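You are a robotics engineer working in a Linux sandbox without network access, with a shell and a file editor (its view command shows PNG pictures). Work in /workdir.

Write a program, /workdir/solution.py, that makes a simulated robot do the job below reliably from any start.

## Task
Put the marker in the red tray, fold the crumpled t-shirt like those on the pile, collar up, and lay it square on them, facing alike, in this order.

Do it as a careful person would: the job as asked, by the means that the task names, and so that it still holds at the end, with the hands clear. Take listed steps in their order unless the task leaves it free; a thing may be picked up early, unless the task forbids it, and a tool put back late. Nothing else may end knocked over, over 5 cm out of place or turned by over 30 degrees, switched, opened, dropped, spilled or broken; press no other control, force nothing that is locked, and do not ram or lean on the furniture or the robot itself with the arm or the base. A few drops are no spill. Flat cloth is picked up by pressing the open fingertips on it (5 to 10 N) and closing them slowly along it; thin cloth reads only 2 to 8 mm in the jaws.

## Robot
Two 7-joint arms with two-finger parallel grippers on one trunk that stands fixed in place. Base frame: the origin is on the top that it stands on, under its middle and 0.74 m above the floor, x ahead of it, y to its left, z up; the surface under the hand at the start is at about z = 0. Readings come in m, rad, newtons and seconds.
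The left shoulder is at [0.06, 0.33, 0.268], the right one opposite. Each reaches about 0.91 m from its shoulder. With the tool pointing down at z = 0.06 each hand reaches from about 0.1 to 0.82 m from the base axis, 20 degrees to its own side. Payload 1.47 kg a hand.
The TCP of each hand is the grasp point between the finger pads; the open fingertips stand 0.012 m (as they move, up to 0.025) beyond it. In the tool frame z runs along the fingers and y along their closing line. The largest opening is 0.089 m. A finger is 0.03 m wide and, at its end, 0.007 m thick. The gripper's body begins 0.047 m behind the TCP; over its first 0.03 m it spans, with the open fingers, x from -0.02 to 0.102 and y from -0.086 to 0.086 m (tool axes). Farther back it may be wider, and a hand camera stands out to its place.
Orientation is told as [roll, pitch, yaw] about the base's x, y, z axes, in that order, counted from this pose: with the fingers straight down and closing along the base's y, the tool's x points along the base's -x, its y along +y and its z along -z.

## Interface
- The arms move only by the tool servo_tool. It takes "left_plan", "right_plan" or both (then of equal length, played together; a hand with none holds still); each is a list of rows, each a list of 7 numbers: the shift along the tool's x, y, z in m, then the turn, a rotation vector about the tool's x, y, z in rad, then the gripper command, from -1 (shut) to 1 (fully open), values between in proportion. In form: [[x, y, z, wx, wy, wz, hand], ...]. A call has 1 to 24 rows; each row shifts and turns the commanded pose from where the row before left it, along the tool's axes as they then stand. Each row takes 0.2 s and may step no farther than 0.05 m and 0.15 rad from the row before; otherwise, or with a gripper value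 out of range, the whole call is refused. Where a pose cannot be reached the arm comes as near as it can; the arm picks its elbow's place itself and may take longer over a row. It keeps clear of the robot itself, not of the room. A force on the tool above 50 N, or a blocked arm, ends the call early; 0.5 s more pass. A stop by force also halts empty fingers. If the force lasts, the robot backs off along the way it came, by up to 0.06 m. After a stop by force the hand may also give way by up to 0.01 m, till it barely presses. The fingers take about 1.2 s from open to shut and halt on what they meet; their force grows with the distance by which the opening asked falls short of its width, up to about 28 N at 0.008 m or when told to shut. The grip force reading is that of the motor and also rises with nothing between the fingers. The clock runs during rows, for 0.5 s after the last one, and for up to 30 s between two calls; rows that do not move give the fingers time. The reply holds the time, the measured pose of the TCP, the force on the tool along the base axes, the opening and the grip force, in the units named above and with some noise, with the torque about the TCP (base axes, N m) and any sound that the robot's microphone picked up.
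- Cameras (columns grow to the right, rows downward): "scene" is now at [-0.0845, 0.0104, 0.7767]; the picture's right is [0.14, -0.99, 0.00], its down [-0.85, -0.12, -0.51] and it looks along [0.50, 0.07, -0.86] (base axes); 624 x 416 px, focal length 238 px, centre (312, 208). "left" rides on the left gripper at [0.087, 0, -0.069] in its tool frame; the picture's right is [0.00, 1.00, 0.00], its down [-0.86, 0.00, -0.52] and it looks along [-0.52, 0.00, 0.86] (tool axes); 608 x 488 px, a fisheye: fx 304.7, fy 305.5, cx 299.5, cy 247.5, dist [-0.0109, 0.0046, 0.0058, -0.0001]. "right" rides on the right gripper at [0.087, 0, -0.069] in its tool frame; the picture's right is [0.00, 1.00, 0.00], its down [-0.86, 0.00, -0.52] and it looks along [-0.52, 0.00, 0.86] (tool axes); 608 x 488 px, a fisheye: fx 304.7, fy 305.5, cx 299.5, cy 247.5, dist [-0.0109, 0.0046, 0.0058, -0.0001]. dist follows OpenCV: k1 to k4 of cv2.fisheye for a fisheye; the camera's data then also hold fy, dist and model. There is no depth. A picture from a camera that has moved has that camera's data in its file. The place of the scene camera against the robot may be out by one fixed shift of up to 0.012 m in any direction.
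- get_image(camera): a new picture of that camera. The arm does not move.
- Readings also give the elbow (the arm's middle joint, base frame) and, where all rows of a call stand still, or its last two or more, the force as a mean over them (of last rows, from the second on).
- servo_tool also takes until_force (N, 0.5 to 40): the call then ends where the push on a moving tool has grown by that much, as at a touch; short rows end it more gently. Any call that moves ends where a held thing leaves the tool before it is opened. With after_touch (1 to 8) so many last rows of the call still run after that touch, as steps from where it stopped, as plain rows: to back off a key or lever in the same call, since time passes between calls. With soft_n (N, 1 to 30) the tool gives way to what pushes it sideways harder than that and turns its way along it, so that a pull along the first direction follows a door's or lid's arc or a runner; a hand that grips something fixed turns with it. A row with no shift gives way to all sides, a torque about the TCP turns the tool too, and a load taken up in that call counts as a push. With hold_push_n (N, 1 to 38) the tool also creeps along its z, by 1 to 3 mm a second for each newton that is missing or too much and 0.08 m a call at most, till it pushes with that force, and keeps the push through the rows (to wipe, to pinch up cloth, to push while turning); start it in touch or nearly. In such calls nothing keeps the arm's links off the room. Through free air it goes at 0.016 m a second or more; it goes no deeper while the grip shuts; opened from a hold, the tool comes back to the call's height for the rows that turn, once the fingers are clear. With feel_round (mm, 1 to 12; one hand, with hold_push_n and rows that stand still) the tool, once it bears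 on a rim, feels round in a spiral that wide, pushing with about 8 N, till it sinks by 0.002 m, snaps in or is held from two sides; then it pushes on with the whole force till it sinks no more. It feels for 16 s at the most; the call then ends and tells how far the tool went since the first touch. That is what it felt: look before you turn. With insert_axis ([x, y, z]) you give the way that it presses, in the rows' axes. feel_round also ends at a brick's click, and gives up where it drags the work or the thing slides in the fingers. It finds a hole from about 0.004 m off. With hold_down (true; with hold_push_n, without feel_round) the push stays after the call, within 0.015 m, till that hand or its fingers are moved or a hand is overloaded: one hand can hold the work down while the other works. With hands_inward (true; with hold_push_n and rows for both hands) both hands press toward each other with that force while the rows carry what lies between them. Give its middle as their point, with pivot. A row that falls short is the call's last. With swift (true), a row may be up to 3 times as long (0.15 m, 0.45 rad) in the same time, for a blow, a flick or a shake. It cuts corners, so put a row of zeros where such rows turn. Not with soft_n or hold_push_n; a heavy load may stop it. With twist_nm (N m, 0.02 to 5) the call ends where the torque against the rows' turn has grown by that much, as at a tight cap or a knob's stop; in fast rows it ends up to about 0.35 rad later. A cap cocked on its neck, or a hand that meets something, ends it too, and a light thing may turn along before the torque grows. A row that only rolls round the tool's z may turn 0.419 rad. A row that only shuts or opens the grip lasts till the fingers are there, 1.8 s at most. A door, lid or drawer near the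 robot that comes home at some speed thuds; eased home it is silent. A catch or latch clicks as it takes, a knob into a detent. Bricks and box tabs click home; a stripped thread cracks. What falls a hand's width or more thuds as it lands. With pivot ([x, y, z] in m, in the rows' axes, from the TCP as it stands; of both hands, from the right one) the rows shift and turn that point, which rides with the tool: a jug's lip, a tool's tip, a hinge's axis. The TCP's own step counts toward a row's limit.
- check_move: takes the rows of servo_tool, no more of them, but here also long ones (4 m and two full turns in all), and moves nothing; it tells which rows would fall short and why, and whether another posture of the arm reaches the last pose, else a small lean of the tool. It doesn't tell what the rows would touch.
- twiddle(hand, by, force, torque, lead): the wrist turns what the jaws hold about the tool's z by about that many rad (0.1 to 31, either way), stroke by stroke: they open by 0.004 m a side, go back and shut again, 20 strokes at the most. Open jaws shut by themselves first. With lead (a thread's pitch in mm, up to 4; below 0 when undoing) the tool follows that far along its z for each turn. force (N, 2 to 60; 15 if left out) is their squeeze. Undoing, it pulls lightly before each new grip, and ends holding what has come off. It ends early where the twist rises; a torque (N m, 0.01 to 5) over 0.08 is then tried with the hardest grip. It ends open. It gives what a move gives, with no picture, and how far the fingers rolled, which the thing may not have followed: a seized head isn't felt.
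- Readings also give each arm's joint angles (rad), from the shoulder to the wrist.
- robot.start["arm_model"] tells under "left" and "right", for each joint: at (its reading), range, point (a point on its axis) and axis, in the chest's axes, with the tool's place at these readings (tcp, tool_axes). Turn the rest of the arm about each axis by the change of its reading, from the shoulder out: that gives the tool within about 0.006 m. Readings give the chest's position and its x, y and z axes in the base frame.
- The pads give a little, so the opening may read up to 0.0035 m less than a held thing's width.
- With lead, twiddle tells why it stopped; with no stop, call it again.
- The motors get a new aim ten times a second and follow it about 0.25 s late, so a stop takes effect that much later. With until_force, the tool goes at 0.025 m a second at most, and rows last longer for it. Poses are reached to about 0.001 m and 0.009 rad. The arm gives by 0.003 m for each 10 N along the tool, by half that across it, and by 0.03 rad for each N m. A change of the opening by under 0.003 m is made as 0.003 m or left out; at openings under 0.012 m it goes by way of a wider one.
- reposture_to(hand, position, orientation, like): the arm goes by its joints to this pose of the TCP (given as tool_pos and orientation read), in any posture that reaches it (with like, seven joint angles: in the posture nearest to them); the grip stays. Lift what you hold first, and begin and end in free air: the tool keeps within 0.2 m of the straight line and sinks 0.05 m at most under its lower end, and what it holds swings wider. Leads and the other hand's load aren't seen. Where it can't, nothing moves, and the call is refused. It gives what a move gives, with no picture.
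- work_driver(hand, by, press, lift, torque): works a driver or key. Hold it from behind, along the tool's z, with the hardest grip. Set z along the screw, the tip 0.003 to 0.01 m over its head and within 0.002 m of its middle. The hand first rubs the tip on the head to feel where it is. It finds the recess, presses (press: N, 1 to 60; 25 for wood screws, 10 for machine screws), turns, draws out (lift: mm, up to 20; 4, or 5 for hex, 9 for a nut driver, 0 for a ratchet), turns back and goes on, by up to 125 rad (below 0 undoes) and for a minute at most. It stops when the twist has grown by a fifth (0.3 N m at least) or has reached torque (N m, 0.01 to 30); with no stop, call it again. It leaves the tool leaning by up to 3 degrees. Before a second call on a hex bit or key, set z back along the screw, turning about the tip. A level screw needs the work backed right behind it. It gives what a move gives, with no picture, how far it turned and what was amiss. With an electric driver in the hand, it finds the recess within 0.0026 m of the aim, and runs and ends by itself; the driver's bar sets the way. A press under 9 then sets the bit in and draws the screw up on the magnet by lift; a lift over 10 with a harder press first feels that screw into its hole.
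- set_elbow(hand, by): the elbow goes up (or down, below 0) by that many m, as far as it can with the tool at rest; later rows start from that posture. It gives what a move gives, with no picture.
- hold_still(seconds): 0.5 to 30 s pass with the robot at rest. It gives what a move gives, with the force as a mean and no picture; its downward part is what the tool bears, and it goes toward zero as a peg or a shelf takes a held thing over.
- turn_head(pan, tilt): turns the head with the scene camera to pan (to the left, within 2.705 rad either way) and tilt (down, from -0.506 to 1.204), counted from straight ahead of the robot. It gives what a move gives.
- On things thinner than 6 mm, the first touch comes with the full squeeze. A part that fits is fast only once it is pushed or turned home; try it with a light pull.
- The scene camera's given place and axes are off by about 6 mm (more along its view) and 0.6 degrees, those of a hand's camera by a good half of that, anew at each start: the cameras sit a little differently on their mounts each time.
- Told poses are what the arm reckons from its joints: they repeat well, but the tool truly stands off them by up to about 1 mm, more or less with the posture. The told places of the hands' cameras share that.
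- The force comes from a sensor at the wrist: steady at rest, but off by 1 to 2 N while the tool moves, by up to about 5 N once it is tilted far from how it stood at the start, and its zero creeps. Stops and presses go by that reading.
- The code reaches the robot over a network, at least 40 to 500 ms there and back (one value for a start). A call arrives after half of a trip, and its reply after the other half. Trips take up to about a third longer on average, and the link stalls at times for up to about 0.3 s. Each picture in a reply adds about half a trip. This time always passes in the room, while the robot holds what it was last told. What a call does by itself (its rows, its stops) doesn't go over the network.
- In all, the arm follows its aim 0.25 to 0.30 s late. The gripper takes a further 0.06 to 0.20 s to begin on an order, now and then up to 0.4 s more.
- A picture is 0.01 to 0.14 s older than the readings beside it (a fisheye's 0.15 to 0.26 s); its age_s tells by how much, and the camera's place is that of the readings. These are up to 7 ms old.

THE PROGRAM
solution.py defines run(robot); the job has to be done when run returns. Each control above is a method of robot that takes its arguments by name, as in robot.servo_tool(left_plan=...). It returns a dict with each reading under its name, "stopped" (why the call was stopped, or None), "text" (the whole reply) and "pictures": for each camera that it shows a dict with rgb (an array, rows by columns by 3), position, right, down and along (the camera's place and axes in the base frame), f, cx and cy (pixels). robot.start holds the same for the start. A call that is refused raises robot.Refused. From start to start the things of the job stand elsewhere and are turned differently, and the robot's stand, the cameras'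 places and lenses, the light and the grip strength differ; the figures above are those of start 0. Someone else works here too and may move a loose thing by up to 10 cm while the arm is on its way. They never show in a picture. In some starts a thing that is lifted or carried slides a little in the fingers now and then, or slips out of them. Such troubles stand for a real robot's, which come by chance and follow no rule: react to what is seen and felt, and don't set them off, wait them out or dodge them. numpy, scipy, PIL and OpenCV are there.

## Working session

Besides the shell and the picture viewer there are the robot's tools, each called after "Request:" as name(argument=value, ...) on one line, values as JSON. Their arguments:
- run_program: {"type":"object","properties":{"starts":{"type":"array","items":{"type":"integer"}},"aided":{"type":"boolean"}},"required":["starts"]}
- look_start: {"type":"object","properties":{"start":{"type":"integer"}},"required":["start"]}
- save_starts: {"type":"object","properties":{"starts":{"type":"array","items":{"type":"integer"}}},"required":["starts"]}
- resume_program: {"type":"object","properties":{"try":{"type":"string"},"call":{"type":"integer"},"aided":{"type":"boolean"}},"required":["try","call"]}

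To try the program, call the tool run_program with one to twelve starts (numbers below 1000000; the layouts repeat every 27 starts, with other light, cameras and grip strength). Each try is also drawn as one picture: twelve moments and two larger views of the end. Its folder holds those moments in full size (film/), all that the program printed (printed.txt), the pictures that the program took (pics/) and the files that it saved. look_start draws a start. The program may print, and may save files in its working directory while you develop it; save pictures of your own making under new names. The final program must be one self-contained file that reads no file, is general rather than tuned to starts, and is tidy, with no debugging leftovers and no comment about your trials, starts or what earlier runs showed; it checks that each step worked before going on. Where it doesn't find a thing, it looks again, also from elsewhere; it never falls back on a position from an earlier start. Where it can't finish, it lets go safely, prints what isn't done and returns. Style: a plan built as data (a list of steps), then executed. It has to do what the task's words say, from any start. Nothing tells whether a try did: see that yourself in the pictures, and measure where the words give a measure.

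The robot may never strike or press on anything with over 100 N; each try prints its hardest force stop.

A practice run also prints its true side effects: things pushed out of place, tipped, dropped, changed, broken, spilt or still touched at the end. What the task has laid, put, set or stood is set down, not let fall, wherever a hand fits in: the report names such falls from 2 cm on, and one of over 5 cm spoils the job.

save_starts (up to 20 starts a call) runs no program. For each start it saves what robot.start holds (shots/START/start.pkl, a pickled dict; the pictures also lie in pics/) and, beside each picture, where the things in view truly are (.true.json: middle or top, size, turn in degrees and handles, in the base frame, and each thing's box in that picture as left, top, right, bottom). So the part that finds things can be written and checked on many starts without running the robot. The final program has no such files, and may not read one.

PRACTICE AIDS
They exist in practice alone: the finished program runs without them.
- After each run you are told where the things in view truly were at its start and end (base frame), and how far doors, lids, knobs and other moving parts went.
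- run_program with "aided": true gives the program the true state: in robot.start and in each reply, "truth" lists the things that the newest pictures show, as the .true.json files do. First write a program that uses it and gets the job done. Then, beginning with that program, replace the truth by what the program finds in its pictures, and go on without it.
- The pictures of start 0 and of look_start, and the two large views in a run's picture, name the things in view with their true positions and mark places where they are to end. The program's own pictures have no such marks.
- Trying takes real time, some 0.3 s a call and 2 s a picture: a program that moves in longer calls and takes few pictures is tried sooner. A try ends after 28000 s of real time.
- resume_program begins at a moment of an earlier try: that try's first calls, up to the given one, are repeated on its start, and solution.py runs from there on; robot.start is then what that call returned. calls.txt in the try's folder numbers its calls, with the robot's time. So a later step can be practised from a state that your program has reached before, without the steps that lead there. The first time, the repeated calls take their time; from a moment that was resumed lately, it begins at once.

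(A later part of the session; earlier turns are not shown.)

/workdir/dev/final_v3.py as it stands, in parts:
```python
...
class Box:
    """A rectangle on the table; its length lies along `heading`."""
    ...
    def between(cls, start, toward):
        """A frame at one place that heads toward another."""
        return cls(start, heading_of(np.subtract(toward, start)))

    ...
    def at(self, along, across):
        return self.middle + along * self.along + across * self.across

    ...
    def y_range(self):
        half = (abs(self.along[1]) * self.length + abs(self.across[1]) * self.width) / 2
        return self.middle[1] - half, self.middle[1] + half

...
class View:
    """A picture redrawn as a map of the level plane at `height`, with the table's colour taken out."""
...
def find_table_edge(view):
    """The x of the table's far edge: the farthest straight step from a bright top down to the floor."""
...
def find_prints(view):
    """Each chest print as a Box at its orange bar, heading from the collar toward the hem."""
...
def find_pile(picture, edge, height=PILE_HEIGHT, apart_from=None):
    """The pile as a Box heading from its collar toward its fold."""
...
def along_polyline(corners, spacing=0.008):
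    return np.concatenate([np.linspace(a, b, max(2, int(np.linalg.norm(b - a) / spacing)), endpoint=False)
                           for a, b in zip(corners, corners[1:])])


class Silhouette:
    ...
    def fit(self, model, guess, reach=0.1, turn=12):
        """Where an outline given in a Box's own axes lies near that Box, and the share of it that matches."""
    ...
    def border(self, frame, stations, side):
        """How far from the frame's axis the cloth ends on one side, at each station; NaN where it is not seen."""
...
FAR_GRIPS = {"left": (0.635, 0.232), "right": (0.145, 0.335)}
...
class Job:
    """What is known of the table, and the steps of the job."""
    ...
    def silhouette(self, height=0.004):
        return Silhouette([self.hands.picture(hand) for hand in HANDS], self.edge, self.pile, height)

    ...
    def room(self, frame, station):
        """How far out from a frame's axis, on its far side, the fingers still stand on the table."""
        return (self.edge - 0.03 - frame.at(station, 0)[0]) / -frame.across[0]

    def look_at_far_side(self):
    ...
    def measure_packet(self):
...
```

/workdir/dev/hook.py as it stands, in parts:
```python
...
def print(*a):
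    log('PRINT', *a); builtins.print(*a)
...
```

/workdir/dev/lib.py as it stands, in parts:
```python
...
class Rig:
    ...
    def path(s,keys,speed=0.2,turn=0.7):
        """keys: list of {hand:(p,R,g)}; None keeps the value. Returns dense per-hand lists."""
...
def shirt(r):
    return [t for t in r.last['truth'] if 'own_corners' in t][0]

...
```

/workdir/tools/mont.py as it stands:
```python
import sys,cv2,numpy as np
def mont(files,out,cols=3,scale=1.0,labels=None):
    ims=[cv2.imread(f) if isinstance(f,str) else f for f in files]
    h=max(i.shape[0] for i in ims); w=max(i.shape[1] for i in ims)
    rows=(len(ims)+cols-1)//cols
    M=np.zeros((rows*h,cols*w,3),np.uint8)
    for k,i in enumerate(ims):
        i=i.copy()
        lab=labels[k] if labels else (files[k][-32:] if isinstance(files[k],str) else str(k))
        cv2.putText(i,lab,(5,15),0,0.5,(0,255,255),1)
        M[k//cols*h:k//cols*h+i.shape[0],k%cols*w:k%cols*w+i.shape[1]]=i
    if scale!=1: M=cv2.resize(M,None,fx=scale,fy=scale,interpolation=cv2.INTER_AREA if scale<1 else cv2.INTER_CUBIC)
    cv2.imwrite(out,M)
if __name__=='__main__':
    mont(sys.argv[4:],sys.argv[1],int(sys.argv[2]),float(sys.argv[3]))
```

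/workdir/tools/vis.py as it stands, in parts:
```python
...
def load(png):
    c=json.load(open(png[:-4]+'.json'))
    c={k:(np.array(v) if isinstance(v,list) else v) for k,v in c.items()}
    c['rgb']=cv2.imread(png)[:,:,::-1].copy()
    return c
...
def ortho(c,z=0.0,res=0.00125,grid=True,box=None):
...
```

```bash
cd /workdir && cat > tools/step.py <<'E'
# outline near the collar end at take_packet, for all whole runs
import sys,glob,importlib.util; sys.path.insert(0,'tools')
from vis import *
spec=importlib.util.spec_from_file_location('S','dev/final_v3.py'); S=importlib.util.module_from_spec(spec); spec.loader.exec_module(S)
def br(i): return np.clip(255*(i/255.)**0.6,0,255).astype(np.uint8)
np.set_printoptions(precision=0,suppress=True,linewidth=200)
ims=[];lab=[]
for r in sys.argv[1:]:
    fs=sorted(glob.glob('runs/'+r+'/pics/*.png')); n=lambda f:int(os.path.basename(f)[:3])
    lefts=[f for f in fs if 'left' in f]
    edge=S.find_table_edge(S.View(load(lefts[1]))); pile0=S.find_pile(load(lefts[1]),edge)
    pairs=[(a,b) for a,b in zip(fs,fs[1:]) if 'left' in a and 'right' in b and n(b)==n(a)+1 and n(a)>55]
    k=[i for i,(a,b) in enumerate(pairs) if load(a)['position'][1]<0.1][0]
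    pk=[p for p in pairs[k+1:] if abs(load(p[1])['position'][1]+0.03)<0.05 and abs(load(p[0])['position'][1]-0.44)<0.004]
    tk=[p for p in pairs[k+1:] if n(p[0])>n(pk[-1][0])]
    job=S.Job.__new__(S.Job); job.edge=edge; job.pile=pile0
    class H:
        def picture(s,h): return load(s.p[h=='right'])
    job.hands=H(); job.hands.p=pk[-1]
    m=S.find_prints(S.View(load(pk[-1][1]),0.018)); m=[x for x in m if x.middle[1]<0.2][0]
    job.packet=S.Box(m.at(-0.04,0),m.heading) if m.heading<0 else S.Box(m.at(0.04,0),m.heading-180)
    try: job.measure_packet(); job.measure_packet()
    except Exception as e: print(r,e); continue
    P=job.packet
    seen=job.silhouette(0.012)
    st=np.arange(0.01,0.135,0.01)
    print(r,'L %.3f W %.3f hd %.1f'%(P.length,P.width,P.heading),'print',np.round(1000*job.from_print.middle))
    for side in (1,-1): print('   ',side,1000*seen.border(P,st-P.length/2,side))
    ims.append(br(ortho(load(pk[-1][1]),0.014,res=0.001,box=[P.middle[0]-0.19,P.middle[0]+0.19,P.middle[1]-0.19,P.middle[1]+0.2]))); lab.append(r)
mont([cv2.resize(i,(390,380)) for i in ims],'v/m1.png',4,1,labels=lab)
E
python3 tools/step.py 039_start271 040_start283 041_start298 041_start301 047_start302 047_start303 048_start305 048_start307 049_start405 049_start419 050_start411 050_start414 054_start438 054_start443 055_start463 055_start467
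```

```text
039_start271 L 0.338 W 0.256 hd -79.8 print [-59.   1.]
    1 [ 75. 127. 128. 129. 129. 131. 129. 130. 128. 128. 126. 126. 127.]
    -1 [119. 117. 129. 128. 128. 128. 126. 125. 125. 127. 127. 127. 128.]
040_start283 L 0.353 W 0.267 hd -79.4 print [-63.   3.]
    1 [ nan  94. 113. 128. 130. 131. 131. 131. 131. 129. 129. 130. 130.]
    -1 [ nan 131. 135. 135. 135. 135. 133. 133. 133. 132. 132. 132. 132.]
041_start298 L 0.323 W 0.281 hd -86.8 print [-43.  -2.]
    1 [121. 125. 122. 124. 125. 127. 130. 131. 132. 134. 136. 137. 138.]
    -1 [ nan 126. 133. 135. 132. 133. 131. 130. 130. 133. 133. 136. 137.]Traceback (most recent call last):
  File "/workdir/tools/step.py", line 19, in <module>
    job.hands=H(); job.hands.p=pk[-1]
                               ~~^^^^
IndexError: list index out of range
```

View /workdir/v/m1.png

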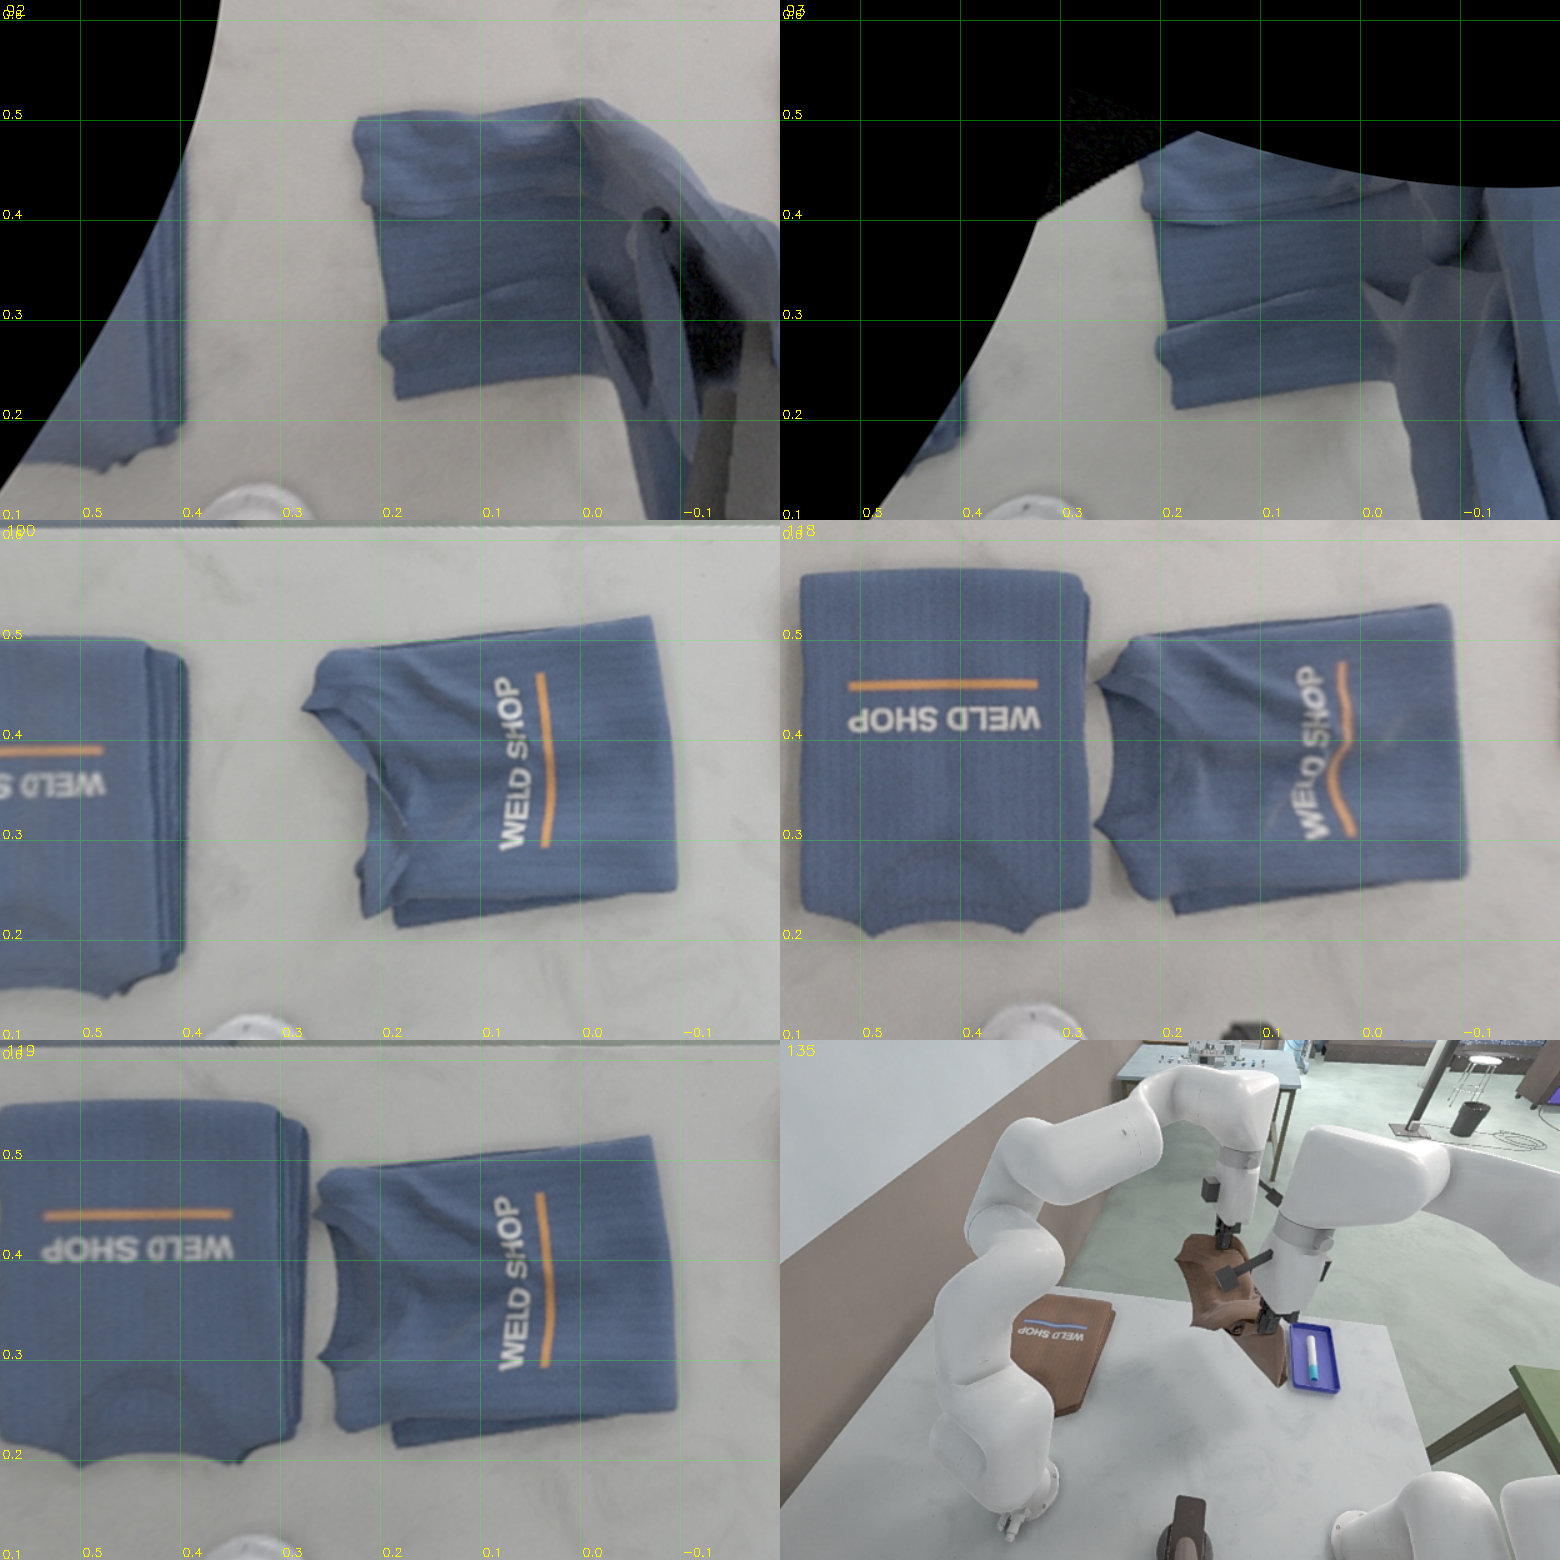

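```bash
cd /workdir && python3 tools/step.py 039_start271 040_start283 047_start302 047_start303 048_start305 048_start307 049_start405 049_start419 054_start438 054_start443 055_start463 055_start467
```

```text
039_start271 L 0.338 W 0.256 hd -79.8 print [-59.   1.]
    1 [ 75. 127. 128. 129. 129. 131. 129. 130. 128. 128. 126. 126. 127.]
    -1 [119. 117. 129. 128. 128. 128. 126. 125. 125. 127. 127. 127. 128.]
040_start283 L 0.353 W 0.267 hd -79.4 print [-63.   3.]
    1 [ nan  94. 113. 128. 130. 131. 131. 131. 131. 129. 129. 130. 130.]
    -1 [ nan 131. 135. 135. 135. 135. 133. 133. 133. 132. 132. 132. 132.]
047_start302 L 0.343 W 0.241 hd -87.2 print [-55.   2.]
    1 [ 84.  90. 102. 119. 125. 125. 124. 122. 121. 119. 118. 120. 121.]
    -1 [ 86. 120. 127. 126. 124. 121. 120. 120. 119. 119. 120. 122. 122.]
047_start303 L 0.366 W 0.265 hd -80.2 print [-58.  11.]
    1 [ 93. 112. 128. 130. 130. 129. 130. 130. 132. 132. 130. 129. 131.]
    -1 [ 70.  97. 109. 116. 118. 118. 120. 129. 131. 131. 131. 130. 132.]
048_start305 L 0.351 W 0.272 hd -79.7 print [-57.   6.]
    1 [ 81.  98. 121. 127. 131. 131. 135. 136. 134. 134. 134. 134. 135.]
    -1 [103. 111. 115. 116. 132. 132. 134. 134. 134. 135. 135. 135. 137.]
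048_start307 L 0.356 W 0.270 hd -82.9 print [-64.   6.]
    1 [ 91.  96. 104. 114. 138. 135. 134. 135. 135. 134. 133. 134. 135.]
    -1 [ 82. 135. 136. 135. 135. 134. 135. 134. 134. 135. 134. 135. 134.]
049_start405 L 0.337 W 0.274 hd -83.8 print [-54.  -0.]
    1 [113. 134. 139. 138. 137. 136. 137. 136. 137. 137. 138. 137. 138.]
    -1 [ nan  14. 124. 129. 138. 137. 138. 137. 136. 137. 138. 137. 138.]
049_start419 L 0.347 W 0.265 hd -78.2 print [-59.   8.]
    1 [107. 122. 131. 132. 132. 131. 132. 131. 131. 131. 131. 131. 131.]
    -1 [ nan 123. 127. 129. 128. 127. 127. 127. 127. 129. 129. 131. 133.]
054_start438 L 0.346 W 0.277 hd -79.9 print [-57.   5.]
    1 [ 90. 106. 131. 135. 134. 134. 132. 136. 135. 137. 137. 137. 139.]
    -1 [ 94. 140. 140. 138. 137. 133. 133. 133. 135. 138. 140. 142. 142.]
054_start443 L 0.353 W 0.262 hd -80.5 print [-52.  -6.]
    1 [108. 115. 128. 137. 141. 139. 138. 132. 130. 129. 129. 127. 128.]
    -1 [100. 117. 118. 118. 120. 119. 121. 123. 124. 124. 127. 127. 131.]
055_start463 L 0.360 W 0.265 hd -88.9 print [-60.   2.]
    1 [ 95. 122. 142. 142. 142. 142. 141. 139. 139. 137. 135. 132. 132.]
    -1 [ 77.  91. 120. 136. 135. 133. 132. 132. 132. 132. 132. 133. 133.]
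055_start467 L 0.345 W 0.278 hd -83.0 print [-49. -12.]
    1 [118. 130. 141. 150. 151. 152. 141. 140. 140. 141. 140. 141. 139.]
    -1 [ 91. 106. 117. 117. 135. 141. 141. 142. 141. 140. 139. 140. 140.]
```

View /workdir/v/m1.png

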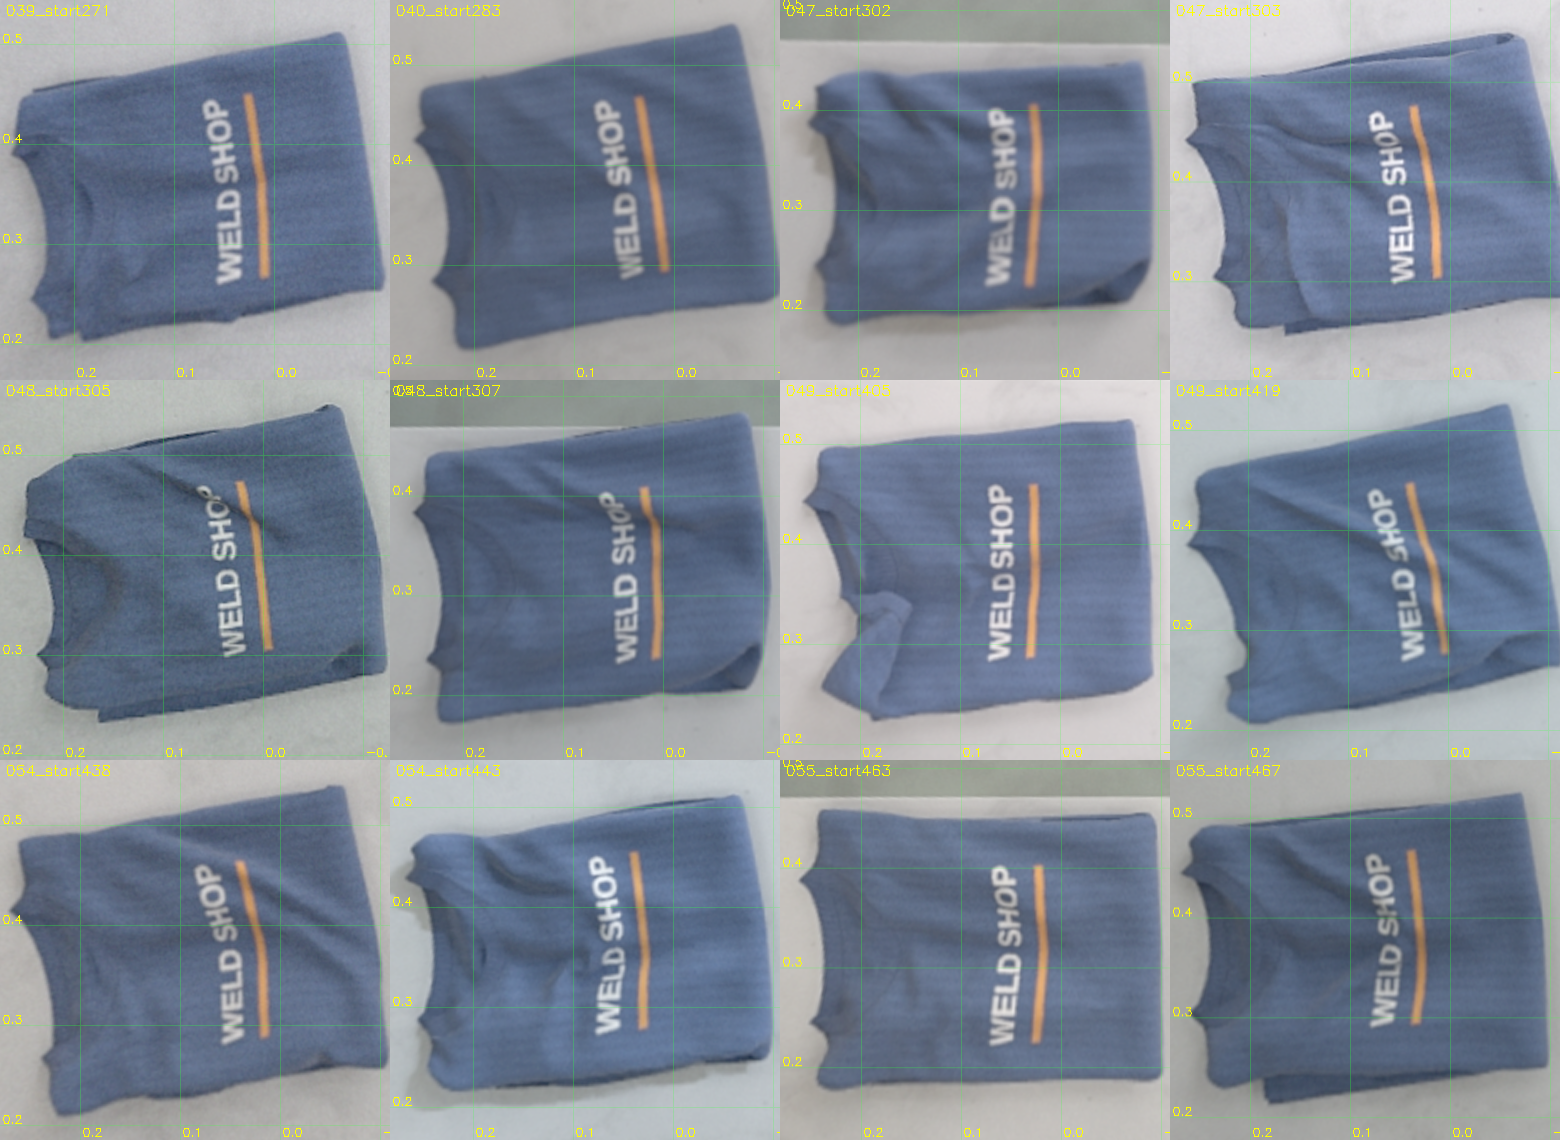

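```bash
cd /workdir && cat > tools/strip.py <<'E'
import sys,glob,importlib.util; sys.path.insert(0,'tools')
from vis import *
spec=importlib.util.spec_from_file_location('S','dev/final_v3.py'); S=importlib.util.module_from_spec(spec); spec.loader.exec_module(S)
def br(i): return np.clip(255*(i/255.)**0.6,0,255).astype(np.uint8)
np.set_printoptions(precision=0,suppress=True,linewidth=200)
ims=[];lab=[]
for r in sys.argv[1:]:
    fs=sorted(glob.glob('runs/'+r+'/pics/*.png')); n=lambda f:int(os.path.basename(f)[:3])
    lefts=[f for f in fs if 'left' in f]
    edge=S.find_table_edge(S.View(load(lefts[1]))); pile0=S.find_pile(load(lefts[1]),edge)
    pairs=[(a,b) for a,b in zip(fs,fs[1:]) if 'left' in a and 'right' in b and n(b)==n(a)+1 and n(a)>55]
    k=[i for i,(a,b) in enumerate(pairs) if load(a)['position'][1]<0.1][0]
    ov=[p for p in pairs[:k] if abs(load(p[1])['position'][1]+0.03)<0.05 and abs(load(p[0])['position'][1]-0.44)<0.004]
    job=S.Job.__new__(S.Job); job.edge=edge; job.pile=pile0
    class H:
        def picture(s,h): return load(s.p[h=='right'])
    job.hands=H(); job.hands.p=ov[0]
    y=max(pile0.y_range()[0]+S.HEM_ON_PILE-S.SHIRT_LENGTH,S.NEAREST_COLLAR)
    job.shirt=S.Box.between((0.255,y),(np.interp(edge,S.TABLE_DEPTHS,S.HEM_PLACES),y+0.665))
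    seen=job.silhouette()
    c,m=seen.fit(S.along_polyline(S.NECKLINE),job.shirt,0.08,6); job.shirt=S.Box.between(c.middle,job.shirt.at(S.SHIRT_LENGTH,0))
    try: job.look_at_far_side()
    except Exception as e: print(r,e); continue
    st=np.array([0.08,0.145,0.25,0.35,0.45,0.55,0.60,0.635,0.66])
    print(r,'edge %.3f'%edge,'haul' if len(ov)>2 else '    ','hd %.1f'%job.shirt.heading,'folds R %.0f L %.0f'%(1000*job.folds['right'],1000*job.folds['left']),'short',{h:round(1000*(g-job.room(job.shirt,s))) for h,(s,g) in S.FAR_GRIPS.items()})
    print('   near0',1000*seen.border(job.shirt,st,1))
    job.hands.p=ov[-1]; seen=job.silhouette(0.008)
    a,b=1000*seen.border(job.shirt,st,1),1000*seen.border(job.shirt,st,-1)
    print('   near ',a,'\n   far  ',b,'\n   width',a+b)
    box=[0.08,0.60,-0.22,0.6]; A,B=(ortho(load(p),0.012,res=0.0015,box=box) for p in ov[-1]); kk=int((0.6-0.22)/0.0015); B[:,:kk]=A[:,:kk]; ims.append(br(B)); lab.append(r)
mont(ims,'v/m1.png',3,1,labels=lab)
E
python3 tools/strip.py 039_start271 040_start283 047_start302 047_start303 048_start305 048_start307 049_start405 049_start419 050_start411 050_start414 054_start438 054_start443 055_start463 055_start467
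```

```text
039_start271 edge 0.566      hd 85.9 folds R 133 L 138 short {'left': -5, 'right': 63}
   near0 [126. 124. 124. 127. 119. 114.  nan  nan  nan]
   near  [108. 108. 108. 113. 106. 100.  nan  nan  nan] 
   far   [132. 131. 132. 139. 149. 150.  nan  nan  nan] 
   width [240. 239. 240. 252. 255. 250.  nan  nan  nan]
040_start283 edge 0.615      hd 82.9 folds R 130 L 126 short {'left': -30, 'right': 11}
   near0 [136. 128. 126. 132. 132. 129.  nan  nan  nan]
   near  [122. 116. 113. 120. 118. 113.  nan  nan  nan] 
   far   [141. 142. 143. 145. 141. 132. 118.  nan  nan] 
   width [263. 258. 256. 265. 259. 245.  nan  nan  nan]
047_start302 edge 0.474 haul hd 86.3 folds R 133 L 138 short {'left': 72, 'right': 144}
   near0 [132. 125. 119. 120. 118. 123.  nan  nan  nan]
   near  [124. 118. 109. 106. 108. 110.  nan  nan  nan] 
   far   [125. 121. 124. 128. 131. 131. 126. 128. 126.] 
   width [249. 239. 233. 234. 239. 241.  nan  nan  nan]
047_start303 edge 0.621      hd 84.4 folds R 132 L 138 short {'left': -31, 'right': 24}
   near0 [133. 128. 122. 122. 119. 119.  nan  nan  nan]
   near  [115. 112. 107. 107. 105. 105.  nan  nan  nan] 
   far   [145. 147. 149. 151. 155. 157. 143.  nan  nan] 
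   width [260. 259. 256. 258. 260. 262.  nan  nan  nan]
048_start305 edge 0.630      hd 82.2 folds R 121 L 124 short {'left': -24, 'right': 12}
   near0 [139. 138. 138. 138. 133.  nan  nan  nan  nan]
   near  [125. 122. 126. 126. 119.  nan  nan  nan  nan] 
   far   [132. 136. 137. 140. 150. 149.  nan  nan  nan] 
   width [257. 258. 263. 266. 269.  nan  nan  nan  nan]
048_start307 edge 0.473 haul hd 88.2 folds R 125 L 135 short {'left': 74, 'right': 161}
   near0 [135. 133. 130. 133. 127. 126.  nan  nan  nan]
   near  [127. 125. 120. 123. 114. 106.  nan  nan  nan] 
   far   [140. 144. 147. 148. 153. 152. 148. 141. 138.] 
   width [267. 269. 267. 271. 267. 258.  nan  nan  nan]
049_start405 edge 0.570      hd 86.2 folds R 129 L 136 short {'left': -1, 'right': 69}
   near0 [134. 130. 127. 128. 129. 123.  nan  nan  nan]
   near  [118. 115. 115. 114. 117. 111.  nan  nan  nan] 
   far   [142. 144. 144. 152. 145. 148.  nan  nan  nan] 
   width [260. 259. 259. 266. 262. 259.  nan  nan  nan]
049_start419 edge 0.566      hd 85.0 folds R 132 L 138 short {'left': -10, 'right': 51}
   near0 [132. 127. 122. 119. 114. 108.  nan  nan  nan]
   near  [112. 107. 104. 103. 103.  96.  nan  nan  nan] 
   far   [140. 139. 142. 145. 161. 164.  nan  nan  nan] 
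   width [252. 246. 246. 248. 264. 260.  nan  nan  nan]
050_start411 edge 0.628      hd 81.4 folds R 129 L 119 short {'left': -32, 'right': -3}
   near0 [141. 127. 131. 138. 137. 136.  nan  nan  nan]
   near  [127. 113. 115. 121. 122. 121.  nan  nan  nan] 
   far   [145. 145. 146. 147. 150. 141. 133.  nan  nan] 
   width [272. 258. 261. 268. 272. 262.  nan  nan  nan]
050_start414 edge 0.577      hd 84.1 folds R 121 L 126 short {'left': -3, 'right': 50}
   near0 [140. 137. 136. 138. 134. 138.  nan  nan  nan]
   near  [124. 121. 120. 124. 124. 126.  nan  nan  nan] 
   far   [128. 127. 129. 139. 148. 148.  nan  nan  nan] 
   width [252. 248. 249. 263. 272. 274.  nan  nan  nan]
054_start438 edge 0.624      hd 84.9 folds R 128 L 133 short {'left': -32, 'right': 27}
   near0 [133. 131. 130. 135. 130. 125.  nan  nan  nan]
   near  [121. 119. 118. 123. 118. 113.  nan  nan  nan] 
   far   [149. 147. 150. 149. 150. 149. 139.  nan  nan] 
   width [270. 266. 268. 272. 268. 262.  nan  nan  nan]
054_start443 edge 0.569      hd 84.4 folds R 122 L 138 short {'left': -7, 'right': 49}
   near0 [140. 138. 132. 134. 121. 117.  nan  nan  nan]
   near  [121. 122. 116. 120. 111. 105.  nan  nan  nan] 
   far   [133. 132. 132. 140. 149. 147.  nan  nan  nan] 
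   width [254. 254. 248. 260. 260. 252.  nan  nan  nan]
055_start463 edge 0.470 haul hd 87.5 folds R 129 L 138 short {'left': 76, 'right': 157}
   near0 [131. 130. 124. 129. 123. 122.  nan  nan  nan]
   near  [125. 122. 116. 119. 115. 112.  nan  nan  nan] 
   far   [140. 144. 147. 153. 152. 154. 153. 152. 147.] 
   width [265. 266. 263. 272. 267. 266.  nan  nan  nan]
055_start467 edge 0.629      hd 80.0 folds R 116 L 126 short {'left': -26, 'right': -9}
   near0 [147. 140. 141. 140. 135.  nan  nan  nan  nan]
   near  [135. 130. 129. 130. 121.  nan  nan  nan  nan] 
   far   [130. 129. 133. 135. 148. 149.  nan  nan  nan] 
   width [265. 259. 262. 265. 269.  nan  nan  nan  nan]
```

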